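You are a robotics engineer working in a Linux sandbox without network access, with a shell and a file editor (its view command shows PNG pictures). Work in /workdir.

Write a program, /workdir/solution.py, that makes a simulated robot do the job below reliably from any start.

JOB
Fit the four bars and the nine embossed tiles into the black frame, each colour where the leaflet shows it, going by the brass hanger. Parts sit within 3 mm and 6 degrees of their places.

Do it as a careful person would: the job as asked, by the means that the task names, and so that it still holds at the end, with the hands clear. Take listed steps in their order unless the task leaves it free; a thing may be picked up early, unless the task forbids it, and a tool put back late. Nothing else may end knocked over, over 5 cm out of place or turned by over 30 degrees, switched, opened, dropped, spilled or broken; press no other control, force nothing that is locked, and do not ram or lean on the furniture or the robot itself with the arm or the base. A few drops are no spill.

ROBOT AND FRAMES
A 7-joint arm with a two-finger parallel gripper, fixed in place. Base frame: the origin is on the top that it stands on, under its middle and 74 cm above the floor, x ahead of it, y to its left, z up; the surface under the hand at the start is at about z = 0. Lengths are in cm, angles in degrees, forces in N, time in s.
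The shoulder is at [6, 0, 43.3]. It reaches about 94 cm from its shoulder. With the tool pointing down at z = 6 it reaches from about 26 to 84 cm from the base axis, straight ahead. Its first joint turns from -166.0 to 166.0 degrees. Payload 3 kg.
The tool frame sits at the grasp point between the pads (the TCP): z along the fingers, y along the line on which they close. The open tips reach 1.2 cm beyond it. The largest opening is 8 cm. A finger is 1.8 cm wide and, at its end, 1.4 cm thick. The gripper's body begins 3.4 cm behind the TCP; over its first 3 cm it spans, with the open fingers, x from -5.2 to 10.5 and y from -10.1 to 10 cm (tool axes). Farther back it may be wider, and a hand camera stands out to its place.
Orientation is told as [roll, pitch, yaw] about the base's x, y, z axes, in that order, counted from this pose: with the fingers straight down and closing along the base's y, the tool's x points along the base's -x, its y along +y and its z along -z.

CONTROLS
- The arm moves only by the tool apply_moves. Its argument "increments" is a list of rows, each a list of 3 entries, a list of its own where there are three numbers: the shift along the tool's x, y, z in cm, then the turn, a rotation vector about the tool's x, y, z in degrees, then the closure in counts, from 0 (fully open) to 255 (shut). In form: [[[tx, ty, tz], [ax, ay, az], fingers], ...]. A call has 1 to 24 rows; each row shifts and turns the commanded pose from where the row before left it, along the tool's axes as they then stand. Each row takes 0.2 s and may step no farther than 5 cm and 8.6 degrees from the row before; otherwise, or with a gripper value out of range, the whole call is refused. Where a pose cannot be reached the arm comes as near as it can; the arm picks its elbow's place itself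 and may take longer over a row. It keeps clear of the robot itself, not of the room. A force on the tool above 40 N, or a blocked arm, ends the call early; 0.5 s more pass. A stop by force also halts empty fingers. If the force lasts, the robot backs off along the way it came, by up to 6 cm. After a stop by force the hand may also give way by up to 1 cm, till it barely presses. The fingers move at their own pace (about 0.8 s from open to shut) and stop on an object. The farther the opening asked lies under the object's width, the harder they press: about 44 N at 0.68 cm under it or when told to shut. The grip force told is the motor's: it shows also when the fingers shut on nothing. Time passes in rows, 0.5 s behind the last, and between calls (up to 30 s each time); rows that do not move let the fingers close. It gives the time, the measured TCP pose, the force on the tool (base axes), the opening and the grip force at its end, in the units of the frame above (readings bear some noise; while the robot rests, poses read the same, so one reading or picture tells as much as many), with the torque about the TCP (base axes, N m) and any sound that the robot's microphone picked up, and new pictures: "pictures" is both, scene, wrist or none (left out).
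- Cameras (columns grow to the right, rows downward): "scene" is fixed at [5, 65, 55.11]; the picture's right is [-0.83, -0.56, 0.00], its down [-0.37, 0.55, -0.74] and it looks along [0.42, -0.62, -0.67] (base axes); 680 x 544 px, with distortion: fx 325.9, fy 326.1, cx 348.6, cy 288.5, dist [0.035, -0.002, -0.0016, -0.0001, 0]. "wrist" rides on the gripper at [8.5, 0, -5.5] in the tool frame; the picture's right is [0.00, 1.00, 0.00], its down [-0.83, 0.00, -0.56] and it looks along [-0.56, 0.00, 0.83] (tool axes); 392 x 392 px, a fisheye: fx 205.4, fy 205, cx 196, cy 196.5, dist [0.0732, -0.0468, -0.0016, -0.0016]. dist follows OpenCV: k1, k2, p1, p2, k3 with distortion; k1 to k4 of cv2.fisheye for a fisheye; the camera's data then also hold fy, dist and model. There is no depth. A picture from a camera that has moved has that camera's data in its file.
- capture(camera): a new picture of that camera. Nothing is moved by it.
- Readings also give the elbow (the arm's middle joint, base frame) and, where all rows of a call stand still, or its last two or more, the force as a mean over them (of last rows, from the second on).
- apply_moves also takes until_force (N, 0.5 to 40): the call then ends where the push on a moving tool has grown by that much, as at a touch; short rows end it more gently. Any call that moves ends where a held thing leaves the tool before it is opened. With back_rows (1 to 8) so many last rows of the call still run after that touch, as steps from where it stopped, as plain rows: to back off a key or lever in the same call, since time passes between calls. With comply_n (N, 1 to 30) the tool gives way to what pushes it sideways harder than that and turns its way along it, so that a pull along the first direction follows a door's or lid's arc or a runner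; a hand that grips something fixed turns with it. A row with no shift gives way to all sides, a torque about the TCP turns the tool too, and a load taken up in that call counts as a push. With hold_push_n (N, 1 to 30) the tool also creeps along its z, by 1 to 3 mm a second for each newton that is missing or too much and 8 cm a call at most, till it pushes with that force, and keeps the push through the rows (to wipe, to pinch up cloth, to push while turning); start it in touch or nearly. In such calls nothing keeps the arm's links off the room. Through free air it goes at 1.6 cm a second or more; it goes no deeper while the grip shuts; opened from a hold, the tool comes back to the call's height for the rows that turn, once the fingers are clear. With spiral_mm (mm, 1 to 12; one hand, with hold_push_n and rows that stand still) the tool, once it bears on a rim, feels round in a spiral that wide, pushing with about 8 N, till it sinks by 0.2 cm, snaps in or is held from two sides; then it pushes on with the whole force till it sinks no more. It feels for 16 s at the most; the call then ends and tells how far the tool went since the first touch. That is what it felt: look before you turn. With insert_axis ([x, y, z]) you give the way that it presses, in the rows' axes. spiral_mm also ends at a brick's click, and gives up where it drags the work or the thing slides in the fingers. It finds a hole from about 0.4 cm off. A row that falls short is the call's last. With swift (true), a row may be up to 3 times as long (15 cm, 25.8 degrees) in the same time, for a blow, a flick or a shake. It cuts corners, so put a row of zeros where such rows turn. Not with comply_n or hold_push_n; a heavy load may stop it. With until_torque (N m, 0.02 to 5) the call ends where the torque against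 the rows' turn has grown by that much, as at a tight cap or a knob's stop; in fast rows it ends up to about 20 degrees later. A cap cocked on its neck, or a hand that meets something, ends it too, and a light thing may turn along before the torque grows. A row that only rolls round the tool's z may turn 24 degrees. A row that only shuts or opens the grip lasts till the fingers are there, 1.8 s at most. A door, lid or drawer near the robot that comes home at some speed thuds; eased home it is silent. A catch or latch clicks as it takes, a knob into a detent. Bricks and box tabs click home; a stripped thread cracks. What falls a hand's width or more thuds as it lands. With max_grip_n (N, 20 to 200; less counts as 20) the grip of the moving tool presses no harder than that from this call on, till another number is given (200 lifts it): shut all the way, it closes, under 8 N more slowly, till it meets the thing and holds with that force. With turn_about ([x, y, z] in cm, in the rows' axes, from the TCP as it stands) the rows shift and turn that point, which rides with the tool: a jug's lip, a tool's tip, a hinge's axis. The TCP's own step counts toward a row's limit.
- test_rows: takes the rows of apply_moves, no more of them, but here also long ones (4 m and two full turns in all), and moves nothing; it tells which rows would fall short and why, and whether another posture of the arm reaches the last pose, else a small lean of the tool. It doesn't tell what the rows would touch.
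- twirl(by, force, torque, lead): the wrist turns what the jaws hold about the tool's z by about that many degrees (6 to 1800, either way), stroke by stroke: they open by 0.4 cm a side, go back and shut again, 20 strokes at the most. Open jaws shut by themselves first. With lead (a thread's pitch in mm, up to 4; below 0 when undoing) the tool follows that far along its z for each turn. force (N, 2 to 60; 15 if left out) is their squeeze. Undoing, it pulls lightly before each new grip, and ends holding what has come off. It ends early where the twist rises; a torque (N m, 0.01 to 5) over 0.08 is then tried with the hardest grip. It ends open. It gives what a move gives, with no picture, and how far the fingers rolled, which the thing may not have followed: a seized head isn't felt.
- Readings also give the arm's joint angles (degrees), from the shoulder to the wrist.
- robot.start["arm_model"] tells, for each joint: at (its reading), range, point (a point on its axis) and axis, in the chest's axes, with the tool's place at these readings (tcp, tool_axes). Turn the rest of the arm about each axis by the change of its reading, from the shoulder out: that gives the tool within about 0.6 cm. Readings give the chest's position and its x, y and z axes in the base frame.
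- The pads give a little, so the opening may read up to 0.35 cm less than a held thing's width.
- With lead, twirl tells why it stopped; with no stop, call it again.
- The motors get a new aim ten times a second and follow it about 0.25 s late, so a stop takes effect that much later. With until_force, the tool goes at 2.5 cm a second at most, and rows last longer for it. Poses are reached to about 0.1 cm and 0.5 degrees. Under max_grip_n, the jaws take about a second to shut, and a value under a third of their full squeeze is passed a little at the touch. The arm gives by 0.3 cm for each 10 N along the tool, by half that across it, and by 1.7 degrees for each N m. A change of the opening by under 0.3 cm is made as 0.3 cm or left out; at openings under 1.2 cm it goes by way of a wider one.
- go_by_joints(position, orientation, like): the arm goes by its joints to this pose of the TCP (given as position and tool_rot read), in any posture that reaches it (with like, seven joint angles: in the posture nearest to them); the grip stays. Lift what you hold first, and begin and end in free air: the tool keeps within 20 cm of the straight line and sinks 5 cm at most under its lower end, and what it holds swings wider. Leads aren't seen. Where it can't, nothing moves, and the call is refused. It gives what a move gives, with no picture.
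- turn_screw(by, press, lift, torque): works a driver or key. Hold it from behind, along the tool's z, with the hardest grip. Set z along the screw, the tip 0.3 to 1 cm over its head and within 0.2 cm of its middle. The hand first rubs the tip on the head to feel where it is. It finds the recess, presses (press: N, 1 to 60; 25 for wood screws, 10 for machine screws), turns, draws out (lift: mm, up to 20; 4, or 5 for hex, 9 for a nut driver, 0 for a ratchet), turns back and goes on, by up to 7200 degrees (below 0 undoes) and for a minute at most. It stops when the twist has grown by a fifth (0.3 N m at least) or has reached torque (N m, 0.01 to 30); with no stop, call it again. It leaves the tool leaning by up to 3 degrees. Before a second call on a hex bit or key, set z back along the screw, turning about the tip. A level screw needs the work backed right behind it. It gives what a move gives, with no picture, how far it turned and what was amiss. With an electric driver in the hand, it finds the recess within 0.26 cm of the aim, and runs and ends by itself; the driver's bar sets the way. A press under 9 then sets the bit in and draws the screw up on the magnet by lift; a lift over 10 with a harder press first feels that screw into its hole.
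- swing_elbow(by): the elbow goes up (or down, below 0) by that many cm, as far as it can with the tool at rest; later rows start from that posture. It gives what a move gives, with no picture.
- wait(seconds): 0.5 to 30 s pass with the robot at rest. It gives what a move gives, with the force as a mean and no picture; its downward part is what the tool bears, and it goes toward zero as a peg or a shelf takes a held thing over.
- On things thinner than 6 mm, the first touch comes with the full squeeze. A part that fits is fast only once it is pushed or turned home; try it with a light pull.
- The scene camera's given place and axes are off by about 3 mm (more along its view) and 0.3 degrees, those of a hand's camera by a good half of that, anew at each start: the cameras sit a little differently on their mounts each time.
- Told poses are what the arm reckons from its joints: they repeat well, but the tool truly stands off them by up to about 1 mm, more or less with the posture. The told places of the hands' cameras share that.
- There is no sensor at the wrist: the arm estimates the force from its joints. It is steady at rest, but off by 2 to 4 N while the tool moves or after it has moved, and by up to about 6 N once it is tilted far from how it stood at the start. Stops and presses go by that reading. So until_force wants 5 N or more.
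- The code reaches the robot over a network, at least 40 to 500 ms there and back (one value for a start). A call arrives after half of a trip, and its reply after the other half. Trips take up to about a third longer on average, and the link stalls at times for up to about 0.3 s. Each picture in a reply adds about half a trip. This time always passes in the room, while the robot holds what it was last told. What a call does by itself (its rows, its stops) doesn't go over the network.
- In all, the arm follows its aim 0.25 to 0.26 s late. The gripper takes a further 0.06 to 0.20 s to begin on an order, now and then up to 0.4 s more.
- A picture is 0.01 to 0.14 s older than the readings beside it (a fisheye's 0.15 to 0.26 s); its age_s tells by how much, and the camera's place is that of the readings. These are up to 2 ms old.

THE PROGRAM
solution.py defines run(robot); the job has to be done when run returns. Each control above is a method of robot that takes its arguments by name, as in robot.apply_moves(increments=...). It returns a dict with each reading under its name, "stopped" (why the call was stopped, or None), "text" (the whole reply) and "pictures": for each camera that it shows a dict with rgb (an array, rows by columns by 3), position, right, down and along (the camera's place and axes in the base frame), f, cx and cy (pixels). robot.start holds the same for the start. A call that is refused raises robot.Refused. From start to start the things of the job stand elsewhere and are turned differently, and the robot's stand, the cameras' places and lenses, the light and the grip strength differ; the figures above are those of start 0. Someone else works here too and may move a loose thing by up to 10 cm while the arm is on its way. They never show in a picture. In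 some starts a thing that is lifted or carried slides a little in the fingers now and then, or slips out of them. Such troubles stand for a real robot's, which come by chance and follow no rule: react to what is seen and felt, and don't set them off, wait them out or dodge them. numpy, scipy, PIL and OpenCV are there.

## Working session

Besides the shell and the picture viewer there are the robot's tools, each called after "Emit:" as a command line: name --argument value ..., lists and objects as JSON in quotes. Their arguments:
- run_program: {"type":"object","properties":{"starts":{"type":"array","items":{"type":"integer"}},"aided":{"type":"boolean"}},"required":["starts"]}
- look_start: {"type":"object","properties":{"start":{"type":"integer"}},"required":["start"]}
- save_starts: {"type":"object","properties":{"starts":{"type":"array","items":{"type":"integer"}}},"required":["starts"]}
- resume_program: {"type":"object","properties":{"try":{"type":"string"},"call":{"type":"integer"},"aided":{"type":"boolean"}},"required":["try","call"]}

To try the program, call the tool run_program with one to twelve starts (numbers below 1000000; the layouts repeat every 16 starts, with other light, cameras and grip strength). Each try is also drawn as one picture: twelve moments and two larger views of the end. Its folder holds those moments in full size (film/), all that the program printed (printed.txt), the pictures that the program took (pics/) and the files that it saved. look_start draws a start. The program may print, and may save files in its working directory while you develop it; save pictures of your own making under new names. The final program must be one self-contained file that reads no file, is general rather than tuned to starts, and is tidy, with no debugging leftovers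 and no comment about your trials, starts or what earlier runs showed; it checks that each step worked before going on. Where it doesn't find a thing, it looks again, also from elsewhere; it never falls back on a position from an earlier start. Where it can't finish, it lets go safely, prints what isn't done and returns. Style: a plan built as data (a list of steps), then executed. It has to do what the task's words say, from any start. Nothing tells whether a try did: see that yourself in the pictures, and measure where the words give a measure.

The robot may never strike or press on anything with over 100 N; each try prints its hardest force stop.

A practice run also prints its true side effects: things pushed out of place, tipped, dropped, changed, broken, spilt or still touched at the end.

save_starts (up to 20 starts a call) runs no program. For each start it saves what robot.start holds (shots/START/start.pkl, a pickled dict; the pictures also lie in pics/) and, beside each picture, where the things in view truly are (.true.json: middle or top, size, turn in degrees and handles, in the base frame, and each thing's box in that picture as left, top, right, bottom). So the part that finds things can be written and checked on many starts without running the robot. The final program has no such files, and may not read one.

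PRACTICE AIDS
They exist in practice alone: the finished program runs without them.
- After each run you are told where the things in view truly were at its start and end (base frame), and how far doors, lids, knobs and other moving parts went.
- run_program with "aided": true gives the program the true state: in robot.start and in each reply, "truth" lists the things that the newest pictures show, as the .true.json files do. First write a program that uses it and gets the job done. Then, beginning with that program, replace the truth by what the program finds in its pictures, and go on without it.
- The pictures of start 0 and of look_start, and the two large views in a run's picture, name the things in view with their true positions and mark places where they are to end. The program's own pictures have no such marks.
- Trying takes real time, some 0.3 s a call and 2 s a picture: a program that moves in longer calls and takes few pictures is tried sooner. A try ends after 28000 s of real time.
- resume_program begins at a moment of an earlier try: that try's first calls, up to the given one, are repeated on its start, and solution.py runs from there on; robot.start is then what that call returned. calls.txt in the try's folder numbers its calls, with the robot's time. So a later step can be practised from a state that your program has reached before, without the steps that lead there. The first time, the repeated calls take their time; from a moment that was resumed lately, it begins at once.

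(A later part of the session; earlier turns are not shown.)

Emit:
run_program --starts '[0,1,2,3,4,5,9,13]' --aided true

```text
start 0: the program ran to its end; ended at 30 s after 11 calls; force stops 0; side effects: none; picture: runs/006_start0/film.png
truly, at the start (base frame, cm): tile frame middle [31.1, 17.7, 0.9], turned -88.0 degrees; dark bar middle [20.9, 40.7, 1.4], turned -80.0 degrees; dark bar middle [30.2, 50.1, 1.4], turned -83.0 degrees; pale bar middle [25.2, 45.9, 1.4], turned 104.0 degrees; pale bar middle [40.8, 47.2, 1.4], turned 114.0 degrees; purple embossed tile middle [33.0, -6.9, 1.9], turned -56.0 degrees; orange embossed tile middle [42.0, -14.3, 1.9], turned 14.0 degrees; teal embossed tile middle [21.1, -6.0, 1.9], turned -88.0 degrees; green embossed tile middle [21.4, -13.6, 1.9], turned -88.0 degrees; silver embossed tile middle [37.5, 3.6, 1.9], turned -177.0 degrees; pink embossed tile middle [20.9, 1.6, 1.9], turned -88.0 degrees; red embossed tile middle [40.5, -5.4, 1.9], turned 147.0 degrees; blue embossed tile middle [28.5, 1.8, 1.9], turned -88.0 degrees; yellow embossed tile middle [31.4, -20.2, 1.8], turned -121.0 degrees; inked tile board middle [29.7, -6.7, 0.4], turned -88.0 degrees; tile panel leaflet middle [57.6, 20.2, 13.3], turned -87.0 degrees
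truly, at the end (base frame, cm): tile frame middle [31.1, 17.7, 0.9], turned -88.0 degrees; dark bar middle [20.9, 40.7, 1.4], turned -80.0 degrees; dark bar middle [30.2, 50.1, 1.4], turned -83.0 degrees; pale bar middle [25.2, 45.9, 1.4], turned 104.0 degrees; pale bar middle [40.8, 47.2, 1.4], turned 114.0 degrees; purple embossed tile middle [33.0, -6.9, 1.9], turned -56.0 degrees; orange embossed tile middle [42.0, -14.3, 1.9], turned 14.0 degrees; teal embossed tile middle [21.1, -6.0, 1.9], turned -88.0 degrees; green embossed tile middle [21.4, -13.6, 1.9], turned -88.0 degrees; silver embossed tile middle [37.5, 3.6, 1.9], turned -177.0 degrees; pink embossed tile middle [20.9, 1.6, 1.9], turned -88.0 degrees; red embossed tile middle [40.5, -5.4, 1.9], turned 147.0 degrees; blue embossed tile middle [28.5, 1.8, 1.9], turned -88.0 degrees; yellow embossed tile middle [31.4, -20.2, 1.8], turned -121.0 degrees; tile panel leaflet middle [57.6, 20.2, 13.3], turned -87.0 degrees; inked tile board middle [29.7, -6.7, 0.4], turned -88.0 degrees
      ## 1 apply_moves joints allow a turn about the tool's z of: [170.0, -240.0]
      ## 2 apply_moves joints allow a turn about the tool's z of: [130.0, -230.0]
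      ## 3 apply_moves joints allow a turn about the tool's z of: [110.0, -270.0]
      ## 4 apply_moves joints allow a turn about the tool's z of: [70.0, -240.0]
      ## 5 apply_moves joints allow a turn about the tool's z of: [70.0, -310.0]
      ## 6 apply_moves joints allow a turn about the tool's z of: [90.0, -340.0]
[32.3, 16.0, 5.4, 166.4, 31.2, -2.7, 56.5] [32.97, 15.41, 12.0]
      ## 7 apply_moves joints allow a turn about the tool's z of: [170.0, -260.0]
[33.8, 16.7, -0.4, 163.7, -8.7, -0.4, 2.0] [33.37, 19.62, 12.01]
      ## 8 apply_moves joints allow a turn about the tool's z of: [240.0, -190.0]
[34.3, 16.4, -3.9, 164.6, -40.5, -1.4, -39.1] [30.06, 20.51, 12.05]
      ## 9 apply_moves joints allow a turn about the tool's z of: [330.0, -120.0]
[28.1, 16.7, -7.5, 164.3, -74.7, -2.4, -94.3] [28.17, 17.16, 12.06]
      ## 10 apply_moves joints allow a turn about the tool's z of: [130.0, -300.0]
      ## 11 apply_moves joints allow a turn about the tool's z of: [160.0, -270.0]

start 1: the program ran to its end; ended at 37 s after 11 calls; force stops 0; side effects: none; picture: runs/006_start1/film.png
truly, at the start (base frame, cm): tile frame middle [30.5, 23.4, 0.9], turned -89.0 degrees; dark bar middle [17.7, 49.9, 1.4], turned -50.0 degrees; dark bar middle [31.7, 51.9, 1.4], turned -94.0 degrees; pale bar middle [26.7, 52.2, 1.4], turned -94.0 degrees; pale bar middle [41.0, 43.1, 1.4], turned -74.0 degrees; purple embossed tile middle [26.5, -1.8, 1.9], turned -99.0 degrees; orange embossed tile middle [35.2, -6.3, 1.9], turned 160.0 degrees; teal embossed tile middle [19.0, -0.6, 1.9], turned -99.0 degrees; green embossed tile middle [17.8, -8.1, 1.9], turned -99.0 degrees; silver embossed tile middle [38.8, 7.3, 1.9], turned -28.0 degrees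; pink embossed tile middle [20.3, 6.9, 1.9], turned -99.0 degrees; red embossed tile middle [40.8, -0.4, 1.9], turned 133.0 degrees; blue embossed tile middle [27.8, 5.7, 1.9], turned -99.0 degrees; yellow embossed tile middle [25.8, -14.5, 1.9], turned -118.0 degrees; tile panel leaflet middle [55.9, 28.1, 13.3], turned -89.0 degrees; inked tile board middle [27.4, -2.9, 0.4], turned -99.0 degrees
truly, at the end (base frame, cm): tile frame middle [30.5, 23.4, 0.9], turned -89.0 degrees; dark bar middle [17.7, 49.9, 1.4], turned -50.0 degrees; dark bar middle [31.7, 51.9, 1.4], turned -94.0 degrees; pale bar middle [26.7, 52.2, 1.4], turned -94.0 degrees; pale bar middle [41.0, 43.1, 1.4], turned -74.0 degrees; purple embossed tile middle [26.5, -1.8, 1.9], turned -99.0 degrees; orange embossed tile middle [35.2, -6.3, 1.9], turned 160.0 degrees; teal embossed tile middle [19.0, -0.6, 1.9], turned -99.0 degrees; green embossed tile middle [17.8, -8.1, 1.9], turned -99.0 degrees; silver embossed tile middle [38.8, 7.3, 1.9], turned -28.0 degrees; pink embossed tile middle [20.3, 6.9, 1.9], turned -99.0 degrees; red embossed tile middle [40.8, -0.4, 1.9], turned 133.0 degrees; blue embossed tile middle [27.8, 5.7, 1.9], turned -99.0 degrees; yellow embossed tile middle [25.8, -14.5, 1.9], turned -118.0 degrees; tile panel leaflet middle [55.9, 28.1, 13.3], turned -89.0 degrees; inked tile board middle [27.4, -2.9, 0.4], turned -99.0 degrees
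      ## 1 apply_moves joints allow a turn about the tool's z of: [150.0, -270.0]
      ## 2 apply_moves joints allow a turn about the tool's z of: [140.0, -230.0]
      ## 3 apply_moves joints allow a turn about the tool's z of: [110.0, -270.0]
      ## 4 apply_moves joints allow a turn about the tool's z of: [70.0, -240.0]
      ## 5 apply_moves joints allow a turn about the tool's z of: [60.0, -310.0]
      ## 6 apply_moves joints allow a turn about the tool's z of: [80.0, -350.0]
[39.3, 16.8, 0.2, 163.6, 3.6, -0.5, 86.0] [32.44, 21.11, 12.01]
      ## 7 apply_moves joints allow a turn about the tool's z of: [160.0, -270.0]
[29.0, 19.4, 7.0, 156.9, -31.4, 4.4, 27.0] [32.82, 25.37, 11.96]
      ## 8 apply_moves joints allow a turn about the tool's z of: [230.0, -200.0]
[20.1, 20.0, 15.7, 156.7, -54.1, 6.8, -20.9] [29.53, 26.26, 11.99]
      ## 9 apply_moves joints allow a turn about the tool's z of: [310.0, -120.0]
[7.5, 19.8, 22.3, 159.4, -75.0, 7.8, -86.6] [27.58, 22.9, 12.0]
      ## 10 apply_moves joints allow a turn about the tool's z of: [120.0, -310.0]
      ## 11 apply_moves joints allow a turn about the tool's z of: [150.0, -280.0]

start 2: the program ran to its end; ended at 31 s after 11 calls; force stops 0; side effects: none; picture: runs/006_start2/film.png
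truly, at the start (base frame, cm): tile frame middle [33.4, 30.8, 0.9], turned -82.0 degrees; dark bar middle [13.0, 60.2, 1.1], turned -133.0 degrees; dark bar middle [31.4, 59.8, 1.4], turned -90.0 degrees; pale bar middle [25.6, 64.3, 1.4], turned 81.0 degrees; pale bar middle [35.9, 53.4, 1.4], turned 75.0 degrees; purple embossed tile middle [27.4, 3.1, 1.9], turned -53.0 degrees; orange embossed tile middle [42.0, -5.8, 1.7], turned 3.0 degrees; teal embossed tile middle [21.1, 6.2, 1.9], turned -98.0 degrees; green embossed tile middle [20.1, -1.4, 1.9], turned -98.0 degrees; silver embossed tile middle [41.6, 13.9, 1.9], turned -63.0 degrees; pink embossed tile middle [22.1, 13.7, 1.9], turned -98.0 degrees; red embossed tile middle [39.8, 2.0, 1.9], turned -127.0 degrees; blue embossed tile middle [30.2, 14.6, 1.9], turned 131.0 degrees; yellow embossed tile middle [26.4, -5.0, 1.9], turned 89.0 degrees; tile panel leaflet middle [56.3, 40.1, 13.3], turned -89.0 degrees; inked tile board middle [29.5, 4.0, 0.4], turned -98.0 degrees
truly, at the end (base frame, cm): tile frame middle [33.4, 30.8, 0.9], turned -82.0 degrees; dark bar middle [13.0, 60.2, 1.1], turned -133.0 degrees; dark bar middle [31.4, 59.8, 1.4], turned -90.0 degrees; pale bar middle [25.6, 64.3, 1.4], turned 81.0 degrees; pale bar middle [35.9, 53.4, 1.4], turned 75.0 degrees; purple embossed tile middle [27.4, 3.1, 1.9], turned -53.0 degrees; orange embossed tile middle [42.0, -5.8, 1.7], turned 3.0 degrees; teal embossed tile middle [21.1, 6.2, 1.9], turned -98.0 degrees; green embossed tile middle [20.1, -1.4, 1.9], turned -98.0 degrees; silver embossed tile middle [41.6, 13.9, 1.9], turned -63.0 degrees; pink embossed tile middle [22.1, 13.7, 1.9], turned -98.0 degrees; red embossed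 tile middle [39.8, 2.0, 1.9], turned -127.0 degrees; blue embossed tile middle [30.2, 14.6, 1.9], turned 131.0 degrees; yellow embossed tile middle [26.4, -5.0, 1.9], turned 89.0 degrees; tile panel leaflet middle [56.3, 40.1, 13.3], turned -89.0 degrees; inked tile board middle [29.5, 4.0, 0.4], turned -98.0 degrees
      ## 1 apply_moves joints allow a turn about the tool's z of: [90.0, -300.0]
      ## 2 apply_moves joints allow a turn about the tool's z of: [60.0, -310.0]
      ## 3 apply_moves joints allow a turn about the tool's z of: [70.0, -240.0]
      ## 4 apply_moves joints allow a turn about the tool's z of: [110.0, -270.0]
      ## 5 apply_moves joints allow a turn about the tool's z of: [130.0, -230.0]
      ## 6 apply_moves joints allow a turn about the tool's z of: [70.0, -350.0]
[57.1, 21.8, -8.3, 150.9, 20.8, 8.1, 79.0] [35.32, 28.48, 11.99]
      ## 7 apply_moves joints allow a turn about the tool's z of: [160.0, -260.0]
[41.1, 23.8, 4.6, 145.7, -10.8, 10.6, 15.9] [35.66, 32.7, 12.03]
      ## 8 apply_moves joints allow a turn about the tool's z of: [220.0, -200.0]
[29.7, 24.2, 15.6, 146.6, -33.6, 11.8, -33.2] [32.4, 33.63, 12.03]
      ## 9 apply_moves joints allow a turn about the tool's z of: [310.0, -120.0]
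[12.4, 24.4, 27.0, 150.4, -55.9, 13.1, -97.3] [30.52, 30.28, 12.03]
      ## 10 apply_moves joints allow a turn about the tool's z of: [120.0, -310.0]
      ## 11 apply_moves joints allow a turn about the tool's z of: [130.0, -290.0]

start 3: the program ran to its end; ended at 36 s after 11 calls; force stops 0; side effects: none; picture: runs/006_start3/film.png
truly, at the start (base frame, cm): tile frame middle [29.1, 26.2, 0.9], turned -90.0 degrees; dark bar middle [17.3, 46.2, 1.4], turned -89.0 degrees; dark bar middle [29.3, 50.8, 1.4], turned 77.0 degrees; pale bar middle [25.3, 51.7, 1.4], turned -98.0 degrees; pale bar middle [41.4, 54.1, 1.4], turned -57.0 degrees; purple embossed tile middle [31.2, -2.1, 1.9], turned -134.0 degrees; orange embossed tile middle [39.4, -9.7, 1.9], turned 90.0 degrees; teal embossed tile middle [20.7, -0.6, 1.9], turned -87.0 degrees; green embossed tile middle [23.5, -14.9, 1.8], turned 76.0 degrees; silver embossed tile middle [37.4, 10.3, 1.9], turned -34.0 degrees; pink embossed tile middle [20.4, 7.0, 1.9], turned -87.0 degrees; red embossed tile middle [38.9, 1.6, 1.9], turned 118.0 degrees; blue embossed tile middle [28.3, 9.6, 1.9], turned 140.0 degrees; yellow embossed tile middle [31.8, -12.8, 1.9], turned 143.0 degrees; tile panel leaflet middle [55.2, 21.8, 13.3], turned -89.0 degrees; inked tile board middle [29.4, -1.2, 0.4], turned -87.0 degrees
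truly, at the end (base frame, cm): tile frame middle [29.1, 26.2, 0.9], turned -90.0 degrees; dark bar middle [17.3, 46.2, 1.4], turned -89.0 degrees; dark bar middle [29.3, 50.8, 1.4], turned 77.0 degrees; pale bar middle [25.3, 51.7, 1.4], turned -98.0 degrees; pale bar middle [41.4, 54.1, 1.4], turned -57.0 degrees; purple embossed tile middle [31.2, -2.1, 1.9], turned -134.0 degrees; orange embossed tile middle [39.4, -9.7, 1.9], turned 90.0 degrees; teal embossed tile middle [20.7, -0.6, 1.9], turned -87.0 degrees; green embossed tile middle [23.5, -14.9, 1.8], turned 76.0 degrees; silver embossed tile middle [37.4, 10.3, 1.9], turned -34.0 degrees; pink embossed tile middle [20.4, 7.0, 1.9], turned -87.0 degrees; red embossed tile middle [38.9, 1.6, 1.9], turned 118.0 degrees; blue embossed tile middle [28.3, 9.6, 1.9], turned 140.0 degrees; yellow embossed tile middle [31.8, -12.8, 1.9], turned 143.0 degrees; inked tile board middle [29.4, -1.2, 0.4], turned -87.0 degrees; tile panel leaflet middle [55.2, 21.8, 13.3], turned -89.0 degrees
      ## 1 apply_moves joints allow a turn about the tool's z of: [130.0, -270.0]
      ## 2 apply_moves joints allow a turn about the tool's z of: [140.0, -230.0]
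      ## 3 apply_moves joints allow a turn about the tool's z of: [110.0, -270.0]
      ## 4 apply_moves joints allow a turn about the tool's z of: [70.0, -240.0]
      ## 5 apply_moves joints allow a turn about the tool's z of: [60.0, -310.0]
      ## 6 apply_moves joints allow a turn about the tool's z of: [70.0, -360.0]
[44.8, 17.1, 0.1, 162.3, 4.9, 0.5, 90.0] [31.01, 23.89, 12.03]
      ## 7 apply_moves joints allow a turn about the tool's z of: [160.0, -270.0]
[33.5, 19.7, 7.7, 155.5, -29.5, 5.7, 30.3] [31.38, 28.13, 12.09]
      ## 8 apply_moves joints allow a turn about the tool's z of: [220.0, -200.0]
[23.5, 20.8, 17.7, 155.1, -51.0, 7.9, -19.2] [28.04, 29.09, 12.03]
      ## 9 apply_moves joints allow a turn about the tool's z of: [310.0, -130.0]
[10.1, 20.8, 25.5, 158.1, -70.9, 9.3, -85.2] [26.21, 25.73, 12.04]
      ## 10 apply_moves joints allow a turn about the tool's z of: [120.0, -310.0]
      ## 11 apply_moves joints allow a turn about the tool's z of: [160.0, -270.0]

start 4: the program ran to its end; ended at 31 s after 11 calls; force stops 0; side effects: none; picture: runs/006_start4/film.png
truly, at the start (base frame, cm): tile frame middle [31.6, 19.4, 0.9], turned -80.0 degrees; dark bar middle [18.0, 44.4, 1.4], turned 55.0 degrees; dark bar middle [31.8, 47.8, 1.4], turned 90.0 degrees; pale bar middle [25.6, 46.2, 1.4], turned -92.0 degrees; pale bar middle [40.6, 39.7, 1.4], turned 80.0 degrees; purple embossed tile middle [25.9, -4.9, 1.9], turned -16.0 degrees; orange embossed tile middle [42.9, -15.1, 1.6], turned 56.0 degrees; teal embossed tile middle [19.5, -6.6, 1.9], turned -89.0 degrees; green embossed tile middle [19.7, -14.2, 1.9], turned -89.0 degrees; silver embossed tile middle [42.0, -1.6, 1.7], turned -93.0 degrees;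 pink embossed tile middle [19.4, 1.0, 1.9], turned -89.0 degrees; red embossed tile middle [34.7, -6.2, 1.9], turned -89.0 degrees; blue embossed tile middle [28.2, 4.7, 1.9], turned 176.0 degrees; yellow embossed tile middle [28.6, -18.9, 1.9], turned 121.0 degrees; craft foil roll middle [63.0, -33.0, 7.5], turned 90.0 degrees; inked tile board middle [28.2, -7.4, 0.4], turned -89.0 degrees
truly, at the end (base frame, cm): tile frame middle [31.6, 19.4, 0.9], turned -80.0 degrees; dark bar middle [18.0, 44.4, 1.4], turned 55.0 degrees; dark bar middle [31.8, 47.8, 1.4], turned 90.0 degrees; pale bar middle [25.6, 46.2, 1.4], turned -92.0 degrees; pale bar middle [40.6, 39.7, 1.4], turned 80.0 degrees; purple embossed tile middle [25.9, -4.9, 1.9], turned -16.0 degrees; orange embossed tile middle [42.9, -15.1, 1.6], turned 56.0 degrees; teal embossed tile middle [19.5, -6.6, 1.9], turned -89.0 degrees; green embossed tile middle [19.7, -14.2, 1.9], turned -89.0 degrees; silver embossed tile middle [42.0, -1.6, 1.7], turned -93.0 degrees; pink embossed tile middle [19.4, 1.0, 1.9], turned -89.0 degrees; red embossed tile middle [34.7, -6.2, 1.9], turned -89.0 degrees; blue embossed tile middle [28.2, 4.7, 1.9], turned 176.0 degrees; yellow embossed tile middle [28.6, -18.9, 1.9], turned 121.0 degrees; tile panel leaflet middle [55.9, 19.8, 13.3], turned -93.0 degrees; inked tile board middle [28.2, -7.4, 0.4], turned -89.0 degrees
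      ## 1 apply_moves joints allow a turn about the tool's z of: [180.0, -230.0]
      ## 2 apply_moves joints allow a turn about the tool's z of: [130.0, -240.0]
      ## 3 apply_moves joints allow a turn about the tool's z of: [100.0, -270.0]
      ## 4 apply_moves joints allow a turn about the tool's z of: [70.0, -240.0]
      ## 5 apply_moves joints allow a turn about the tool's z of: [70.0, -310.0]
      ## 6 apply_moves joints allow a turn about the tool's z of: [90.0, -350.0]
[43.0, 16.8, -0.7, 163.0, 42.2, 0.4, 50.2] [33.55, 17.11, 12.07]
      ## 7 apply_moves joints allow a turn about the tool's z of: [170.0, -260.0]
[38.0, 17.4, -0.1, 161.4, 2.3, 1.5, -4.3] [33.91, 21.34, 12.06]
      ## 8 apply_moves joints allow a turn about the tool's z of: [240.0, -190.0]
[34.4, 16.7, 0.4, 163.2, -29.0, 0.2, -46.3] [30.64, 22.28, 12.07]
      ## 9 apply_moves joints allow a turn about the tool's z of: [320.0, -120.0]
[26.9, 16.9, -3.2, 163.4, -68.2, -1.2, -97.7] [28.71, 18.89, 12.01]
      ## 10 apply_moves joints allow a turn about the tool's z of: [130.0, -300.0]
      ## 11 apply_moves joints allow a turn about the tool's z of: [160.0, -270.0]

start 5: the program ran to its end; ended at 35 s after 11 calls; force stops 0; side effects: none; picture: runs/006_start5/film.png
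truly, at the start (base frame, cm): tile frame middle [28.6, 35.6, 0.9], turned -97.0 degrees; dark bar middle [21.2, 56.3, 1.4], turned -82.0 degrees; dark bar middle [32.4, 61.9, 1.4], turned -85.0 degrees; pale bar middle [27.4, 61.5, 1.4], turned -85.0 degrees; pale bar middle [35.8, 51.5, 1.4], turned -176.0 degrees; purple embossed tile middle [28.0, 7.5, 1.9], turned -90.0 degrees; orange embossed tile middle [35.9, -7.4, 1.7], turned 81.0 degrees; teal embossed tile middle [20.4, 7.5, 1.9], turned -90.0 degrees; green embossed tile middle [20.4, -0.1, 1.9], turned -90.0 degrees; silver embossed tile middle [35.7, 19.4, 1.9], turned 91.0 degrees; pink embossed tile middle [20.4, 15.1, 1.9], turned -90.0 degrees; red embossed tile middle [40.1, 3.8, 1.9], turned -163.0 degrees; blue embossed tile middle [26.5, 20.2, 1.7], turned 116.0 degrees; yellow embossed tile middle [28.0, -0.1, 1.9], turned -90.0 degrees; frame bar board middle [30.8, 62.8, 0.4], turned -85.0 degrees
truly, at the end (base frame, cm): tile frame middle [28.6, 35.6, 0.9], turned -97.0 degrees; dark bar middle [21.2, 56.3, 1.4], turned -82.0 degrees; dark bar middle [32.4, 61.9, 1.4], turned -85.0 degrees; pale bar middle [27.4, 61.5, 1.4], turned -85.0 degrees; pale bar middle [35.8, 51.5, 1.4], turned -176.0 degrees; purple embossed tile middle [28.0, 7.5, 1.9], turned -90.0 degrees; orange embossed tile middle [35.9, -7.4, 1.7], turned 81.0 degrees; teal embossed tile middle [20.4, 7.5, 1.9], turned -90.0 degrees; green embossed tile middle [20.4, -0.1, 1.9], turned -90.0 degrees; silver embossed tile middle [35.7, 19.4, 1.9], turned 91.0 degrees; pink embossed tile middle [20.4, 15.1, 1.9], turned -90.0 degrees; red embossed tile middle [40.1, 3.8, 1.9], turned -163.0 degrees; blue embossed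 tile middle [26.5, 20.2, 1.7], turned 116.0 degrees; yellow embossed tile middle [28.0, -0.1, 1.9], turned -90.0 degrees; tile panel leaflet middle [57.9, 42.3, 13.3], turned -91.0 degrees; inked tile board middle [29.0, 6.5, 0.4], turned -90.0 degrees
      ## 1 apply_moves joints allow a turn about the tool's z of: [40.0, -290.0]
      ## 2 apply_moves joints allow a turn about the tool's z of: [70.0, -310.0]
      ## 3 apply_moves joints allow a turn about the tool's z of: [70.0, -240.0]
      ## 4 apply_moves joints allow a turn about the tool's z of: [100.0, -270.0]
      ## 5 apply_moves joints allow a turn about the tool's z of: [130.0, -240.0]
      ## 6 apply_moves joints allow a turn about the tool's z of: [60.0, -360.0]
[92.4, 26.5, -28.5, 146.7, 51.8, 15.6, 65.7] [30.45, 33.33, 11.99]
      ## 7 apply_moves joints allow a turn about the tool's z of: [150.0, -270.0]
[75.9, 25.7, -14.3, 142.9, 26.6, 13.5, -3.1] [30.9, 37.61, 12.0]
      ## 8 apply_moves joints allow a turn about the tool's z of: [220.0, -210.0]
[63.3, 23.7, -1.7, 145.9, 5.0, 10.3, -53.1] [27.61, 38.47, 11.97]
      ## 9 apply_moves joints allow a turn about the tool's z of: [300.0, -130.0]
[46.8, 21.4, 8.7, 151.9, -23.3, 7.5, -112.1] [25.65, 35.11, 11.99]
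      ## 10 apply_moves joints allow a turn about the tool's z of: [110.0, -310.0]
      ## 11 apply_moves joints allow a turn about the tool's z of: [130.0, -290.0]

start 9: the program ran to its end; ended at 32 s after 11 calls; force stops 0; side effects: none; picture: runs/006_start9/film.png
truly, at the start (base frame, cm): tile frame middle [30.0, 34.6, 0.9], turned -5.0 degrees; dark bar middle [19.6, 54.6, 1.4], turned 108.0 degrees; dark bar middle [29.6, 61.3, 1.4], turned -81.0 degrees; pale bar middle [24.6, 60.6, 1.4], turned -81.0 degrees; pale bar middle [40.1, 65.4, 1.4], turned -150.0 degrees; purple embossed tile middle [31.5, 8.6, 1.9], turned -94.0 degrees; orange embossed tile middle [42.9, -1.0, 1.7], turned -93.0 degrees; teal embossed tile middle [20.4, 7.5, 1.9], turned -90.0 degrees; green embossed tile middle [21.7, -5.3, 1.9], turned -97.0 degrees; silver embossed tile middle [35.6, 15.1, 1.9], turned -90.0 degrees; pink embossed tile middle [20.4, 15.1, 1.9], turned -90.0 degrees; red embossed tile middle [42.6, 7.5, 1.8], turned -125.0 degrees; blue embossed tile middle [27.1, 16.9, 1.9], turned 30.0 degrees; yellow embossed tile middle [30.6, -6.2, 1.9], turned 138.0 degrees; tile panel leaflet middle [57.4, 37.3, 13.3], turned -93.0 degrees; frame bar board middle [28.0, 62.1, 0.4], turned -81.0 degrees
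truly, at the end (base frame, cm): tile frame middle [30.0, 34.6, 0.9], turned -5.0 degrees; dark bar middle [19.6, 54.6, 1.4], turned 108.0 degrees; dark bar middle [29.6, 61.3, 1.4], turned -81.0 degrees; pale bar middle [24.6, 60.6, 1.4], turned -81.0 degrees; pale bar middle [40.1, 65.4, 1.4], turned -150.0 degrees; purple embossed tile middle [31.5, 8.6, 1.9], turned -94.0 degrees; orange embossed tile middle [42.9, -1.0, 1.7], turned -93.0 degrees; teal embossed tile middle [20.4, 7.5, 1.9], turned -90.0 degrees; green embossed tile middle [21.7, -5.3, 1.9], turned -97.0 degrees; silver embossed tile middle [35.6, 15.1, 1.9], turned -90.0 degrees; pink embossed tile middle [20.4, 15.1, 1.9], turned -90.0 degrees; red embossed tile middle [42.6, 7.5, 1.8], turned -125.0 degrees; blue embossed tile middle [27.1, 16.9, 1.9], turned 30.0 degrees; yellow embossed tile middle [30.6, -6.2, 1.9], turned 138.0 degrees; tile panel leaflet middle [57.4, 37.3, 13.3], turned -93.0 degrees; inked tile board middle [29.0, 6.5, 0.4], turned -90.0 degrees
      ## 1 apply_moves joints allow a turn about the tool's z of: [60.0, -270.0]
      ## 2 apply_moves joints allow a turn about the tool's z of: [70.0, -310.0]
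      ## 3 apply_moves joints allow a turn about the tool's z of: [70.0, -240.0]
      ## 4 apply_moves joints allow a turn about the tool's z of: [110.0, -270.0]
      ## 5 apply_moves joints allow a turn about the tool's z of: [130.0, -230.0]
      ## 6 apply_moves joints allow a turn about the tool's z of: [70.0, -360.0]
[65.9, 22.4, -9.6, 149.7, 23.4, 9.0, 83.9] [31.93, 32.3, 11.94]
      ## 7 apply_moves joints allow a turn about the tool's z of: [150.0, -270.0]
[49.6, 24.4, 3.2, 144.2, -7.8, 11.6, 20.3] [32.29, 36.51, 11.97]
      ## 8 apply_moves joints allow a turn about the tool's z of: [220.0, -210.0]
[37.3, 25.1, 15.3, 144.8, -29.9, 12.5, -29.5] [28.99, 37.43, 11.95]
      ## 9 apply_moves joints allow a turn about the tool's z of: [300.0, -130.0]
[20.1, 25.3, 27.4, 148.7, -52.5, 14.2, -93.1] [27.05, 34.07, 11.97]
      ## 10 apply_moves joints allow a turn about the tool's z of: [110.0, -310.0]
      ## 11 apply_moves joints allow a turn about the tool's z of: [130.0, -290.0]

start 13: the program ran to its end; ended at 33 s after 11 calls; force stops 0; side effects: none; picture: runs/006_start13/film.png
truly, at the start (base frame, cm): tile frame middle [29.7, 14.1, 0.9], turned -2.0 degrees; dark bar middle [20.5, 37.3, 1.4], turned 79.0 degrees; dark bar middle [33.6, 35.7, 1.4], turned 91.0 degrees; pale bar middle [25.9, 46.2, 1.4], turned -91.0 degrees; pale bar middle [41.0, 40.7, 1.4], turned 107.0 degrees; purple embossed tile middle [29.0, -13.3, 1.9], turned -84.0 degrees; orange embossed tile middle [42.1, -20.3, 1.9], turned 61.0 degrees; teal embossed tile middle [21.4, -14.1, 1.9], turned -84.0 degrees; green embossed tile middle [22.2, -21.7, 1.9], turned -84.0 degrees; silver embossed tile middle [35.8, -2.2, 1.9], turned 29.0 degrees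; pink embossed tile middle [22.6, -8.2, 1.9], turned 94.0 degrees; red embossed tile middle [37.4, -9.6, 1.9], turned -117.0 degrees; blue embossed tile middle [28.1, -5.7, 1.9], turned -84.0 degrees; yellow embossed tile middle [33.4, -23.1, 1.9], turned 52.0 degrees; frame bar board middle [29.9, 42.7, 0.4], turned -86.0 degrees; tile panel leaflet middle [58.2, 13.0, 13.3], turned -91.0 degrees
truly, at the end (base frame, cm): tile frame middle [29.7, 14.1, 0.9], turned -2.0 degrees; dark bar middle [20.5, 37.3, 1.4], turned 79.0 degrees; dark bar middle [33.6, 35.7, 1.4], turned 91.0 degrees; pale bar middle [25.9, 46.2, 1.4], turned -91.0 degrees; pale bar middle [41.0, 40.7, 1.4], turned 107.0 degrees; purple embossed tile middle [29.0, -13.3, 1.9], turned -84.0 degrees; orange embossed tile middle [42.1, -20.3, 1.9], turned 61.0 degrees; teal embossed tile middle [21.4, -14.1, 1.9], turned -84.0 degrees; green embossed tile middle [22.2, -21.7, 1.9], turned -84.0 degrees; silver embossed tile middle [35.8, -2.2, 1.9], turned 29.0 degrees; pink embossed tile middle [22.6, -8.2, 1.9], turned 94.0 degrees; red embossed tile middle [37.4, -9.6, 1.9], turned -117.0 degrees; blue embossed tile middle [28.1, -5.7, 1.9], turned -84.0 degrees; yellow embossed tile middle [33.4, -23.1, 1.9], turned 52.0 degrees; tile panel leaflet middle [58.2, 13.0, 13.3], turned -91.0 degrees; inked tile board middle [30.1, -14.2, 0.4], turned -84.0 degrees
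      ## 1 apply_moves joints allow a turn about the tool's z of: [60.0, -310.0]
      ## 2 apply_moves joints allow a turn about the tool's z of: [70.0, -310.0]
      ## 3 apply_moves joints allow a turn about the tool's z of: [70.0, -240.0]
      ## 4 apply_moves joints allow a turn about the tool's z of: [110.0, -270.0]
      ## 5 apply_moves joints allow a turn about the tool's z of: [130.0, -230.0]
      ## 6 apply_moves joints allow a turn about the tool's z of: [110.0, -220.0]
[-66.9, -40.1, 119.2, 162.5, 97.1, 34.2, 10.5] [31.68, 11.78, 12.0]
      ## 7 apply_moves joints allow a turn about the tool's z of: [190.0, -140.0]
[-60.8, -44.0, 118.0, 159.3, 94.6, 37.9, -70.3] [31.98, 16.07, 11.95]
      ## 8 apply_moves joints allow a turn about the tool's z of: [250.0, -70.0]
[-52.0, -44.0, 117.3, 162.6, 98.4, 38.4, -136.6] [28.76, 16.92, 11.97]
      ## 9 apply_moves out of reach, approached as far as the arm can: row 10 (row 10: the arm would meet the robot's body; short by 0.2 cm and 4.0 degrees) | joints allow a turn about the tool
[-46.1, -48.6, 115.3, 167.3, 104.1, 44.5, -208.9] [27.0, 14.1, 11.97]
      ## 10 apply_moves joints allow a turn about the tool's z of: [140.0, -180.0]
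      ## 11 apply_moves joints allow a turn about the tool's z of: [180.0, -140.0]
```

```bash
cd /workdir; ls; ls src runs; cat src/a_geometry.py
```

```text
base.py
cam.py
dev_tail.py
meas.py
mont.py
pics
runs
shots
solution.py
src
start0
v
runs:
002_start1
003_start0
004_start14
005_start0
006_start0
006_start1
006_start13
006_start2
006_start3
006_start4
006_start5
006_start9

src:
a_geometry.py
c_arm.py
"""Builds the tile panel: four bars and nine tiles go into the frame as the leaflet shows.

Lengths are in cm, angles in degrees, poses are 4 x 4 matrices in the base frame.
"""
import itertools
from dataclasses import dataclass

import cv2
import numpy as np
from scipy.optimize import least_squares, linear_sum_assignment
from scipy.spatial.transform import Rotation

# ---------------------------------------------------------------- poses

TOOL_DOWN = np.diag([-1.0, 1.0, -1.0, 1.0])


def pose(position=(0, 0, 0), turn=(0, 0, 0)):
    """A pose from a position and a rotation vector; both may be stacks."""
    position, turn = np.broadcast_arrays(np.asarray(position, float), np.asarray(turn, float))
    out = np.zeros(position.shape[:-1] + (4, 4))
    out[..., :3, :3] = Rotation.from_rotvec(np.radians(turn)).as_matrix()
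    out[..., :3, 3] = position
    out[..., 3, 3] = 1
    return out


def spin(yaw):
    return pose(turn=(0, 0, yaw))


def inverse(T):
    return np.linalg.inv(T)


def carry(T, points):
    """Points given in the axes of T, seen from outside; T may be a stack."""
    return points @ np.swapaxes(T[..., :3, :3], -1, -2) + T[..., None, :3, 3]


def offsets(T):
    """The six numbers that pose() would make T from."""
    return np.concatenate([T[..., :3, 3], Rotation.from_matrix(T[..., :3, :3]).as_rotvec(degrees=True)], -1)


def heading(T):
    return np.degrees(np.arctan2(T[1, 0], T[0, 0]))


def tilt(T):
    return np.degrees(np.arccos(np.clip(T[2, 2], -1, 1)))


def wrap(angle, period=360):
    return (angle + period / 2) % period - period / 2


def unit(vectors):
    return vectors / (np.linalg.norm(vectors, axis=-1, keepdims=True) + 1e-12)


def tool_pose(position, yaw=0.0, pitch=0.0):
    return pose(position, (0, 0, yaw)) @ pose(turn=(0, pitch, 0)) @ TOOL_DOWN


def raised(T, height):
    return pose((0, 0, height)) @ T


def backed(T, distance):
    """A tool pose drawn back along its fingers."""
    return T @ pose((0, 0, -distance))


# ---------------------------------------------------------------- shapes

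class Shape:
    """A solid made of boxes, with sample points along its edges."""

    def __init__(self, boxes, spacing=0.25):
        self.boxes = np.sort(np.array(boxes, float), axis=1)
        self.low, self.high = self.boxes[:, 0].min(0), self.boxes[:, 1].max(0)
        self.corners = np.array(list(itertools.product(*zip(self.low, self.high))))
        samples = {}
        for box, axis, sides in itertools.product(self.boxes, range(3), itertools.product((0, 1), repeat=2)):
            others = [i for i in range(3) if i != axis]
            count = max(2, round((box[1, axis] - box[0, axis]) / spacing))
            points = np.zeros((count, 3))
            points[:, axis] = np.linspace(*box[:, axis], 2 * count + 1)[1::2]
            points[:, others] = box[sides, others]
            normals = np.eye(3)[others] * (2 * np.array(sides)[:, None] - 1)
            filled = sum(self.distance(points + 0.01 * np.array(signs) @ normals) < 0
                         for signs in itertools.product((-1, 1), repeat=2))
            for point in points[filled == 1]:
                samples[tuple(point.round(2))] = [point, np.eye(3)[axis], *normals]
        self.points, self.tangents, *self.normals = np.array(list(samples.values())).swapaxes(0, 1)

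    def distance(self, points):
        """How far the points lie outside; below 0 inside."""
        over = np.maximum(self.boxes[:, 0] - points[:, None], points[:, None] - self.boxes[:, 1])
        return (np.linalg.norm(np.maximum(over, 0), axis=-1) + np.minimum(over.max(-1), 0)).min(1)

    def cast(self, origin, rays):
        """How far each ray goes till it meets the solid, and a number for the face it meets."""
        ends = (self.boxes[None] - origin) / np.where(np.abs(rays) < 1e-9, 1e-9, rays)[:, None, None]
        enter, leave = ends.min(2), ends.max(2).min(-1)
        depth = enter.max(-1)
        depth[(depth >= leave) | (depth < 0)] = np.inf
        rows, box = np.arange(len(rays)), depth.argmin(1)
        axis = enter[rows, box].argmax(-1)
        level = self.boxes[box, (rays[rows, axis] < 0).astype(int), axis]
        return depth[rows, box], 3 * np.round(20 * level) + axis


def block(x, y, z):
    """A box from a range, or a half size, along each axis."""
    return np.array([(-side, side) if np.isscalar(side) else side for side in (x, y, z)], float).T


PITCH = 5.4          # from cell to cell; the bars lie half way between
FLOOR, RIM = 0.6, 1.8
BOARD = 0.8          # height of the boards that the loose parts lie on

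TILE = Shape([block(2, 2, 1.1)])
DARK_BAR = Shape([block(8.15, 0.6, (-0.6, 0))]
                 + [block(x, 0.6, (0, 0.6)) for x in ((-8.15, -3.35), 2.05, (3.35, 8.15))])
PALE_BAR = Shape(DARK_BAR.boxes * (1, 1, -1))
WALL = [block((8.2, 8.9), 8.9, (FLOOR, RIM))] + [
    block((7.5, 8.2), y, (FLOOR, RIM)) for y in ((-8.2, -3.35), 2.05, (3.35, 8.2))]
FRAME = Shape([block(8.9, 8.9, (0, FLOOR))]
              + [carry(spin(90 * side), box).round(3) for side in range(4) for box in WALL], 0.35)
LEAFLET = Shape([block((0, 1.0), 21, (0, 29.7))], 1.0)
LEAFLET_LEAN = 26.5
STAND = Shape([block((-20, 14.6), (-13.5, 21.5), (5.5, 10)), block((-10, 13.4), 8, (10, 50))], 5)
HAND = Shape([block(2.1, 10.1, (-5.5, -3.4)), block(3.1, 10.1, (-10, -5.5)), block((-5.2, 0), 2.6, (-10, -5.4)),
              block(5.2, 5.2, (-28, -10)), block((3, 8), 0.6, (-10.5, -7))], 0.8)
HAND_CAMERA = Shape([block(1.5, 1.5, (-3, 0))], 0.5)
FINGER = Shape([block(0.95, (0, 1.4), (-0.6, 1.2)), block(1.05, (0, 2.0), (-1.5, -0.6)),
                block(1.05, (0, 2.6), (-3.4, -1.5))], 0.2)


@dataclass(eq=False)
class Thing:
    name: str
    shape: Shape
    pose: np.ndarray = None
    slot: np.ndarray = None     # once a part is fitted: its pose in the frame's axes


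def finger_poses(tool, opening):
    return [tool @ spin(yaw) @ pose((0, opening / 2, 0)) for yaw in (0, 180)]
```

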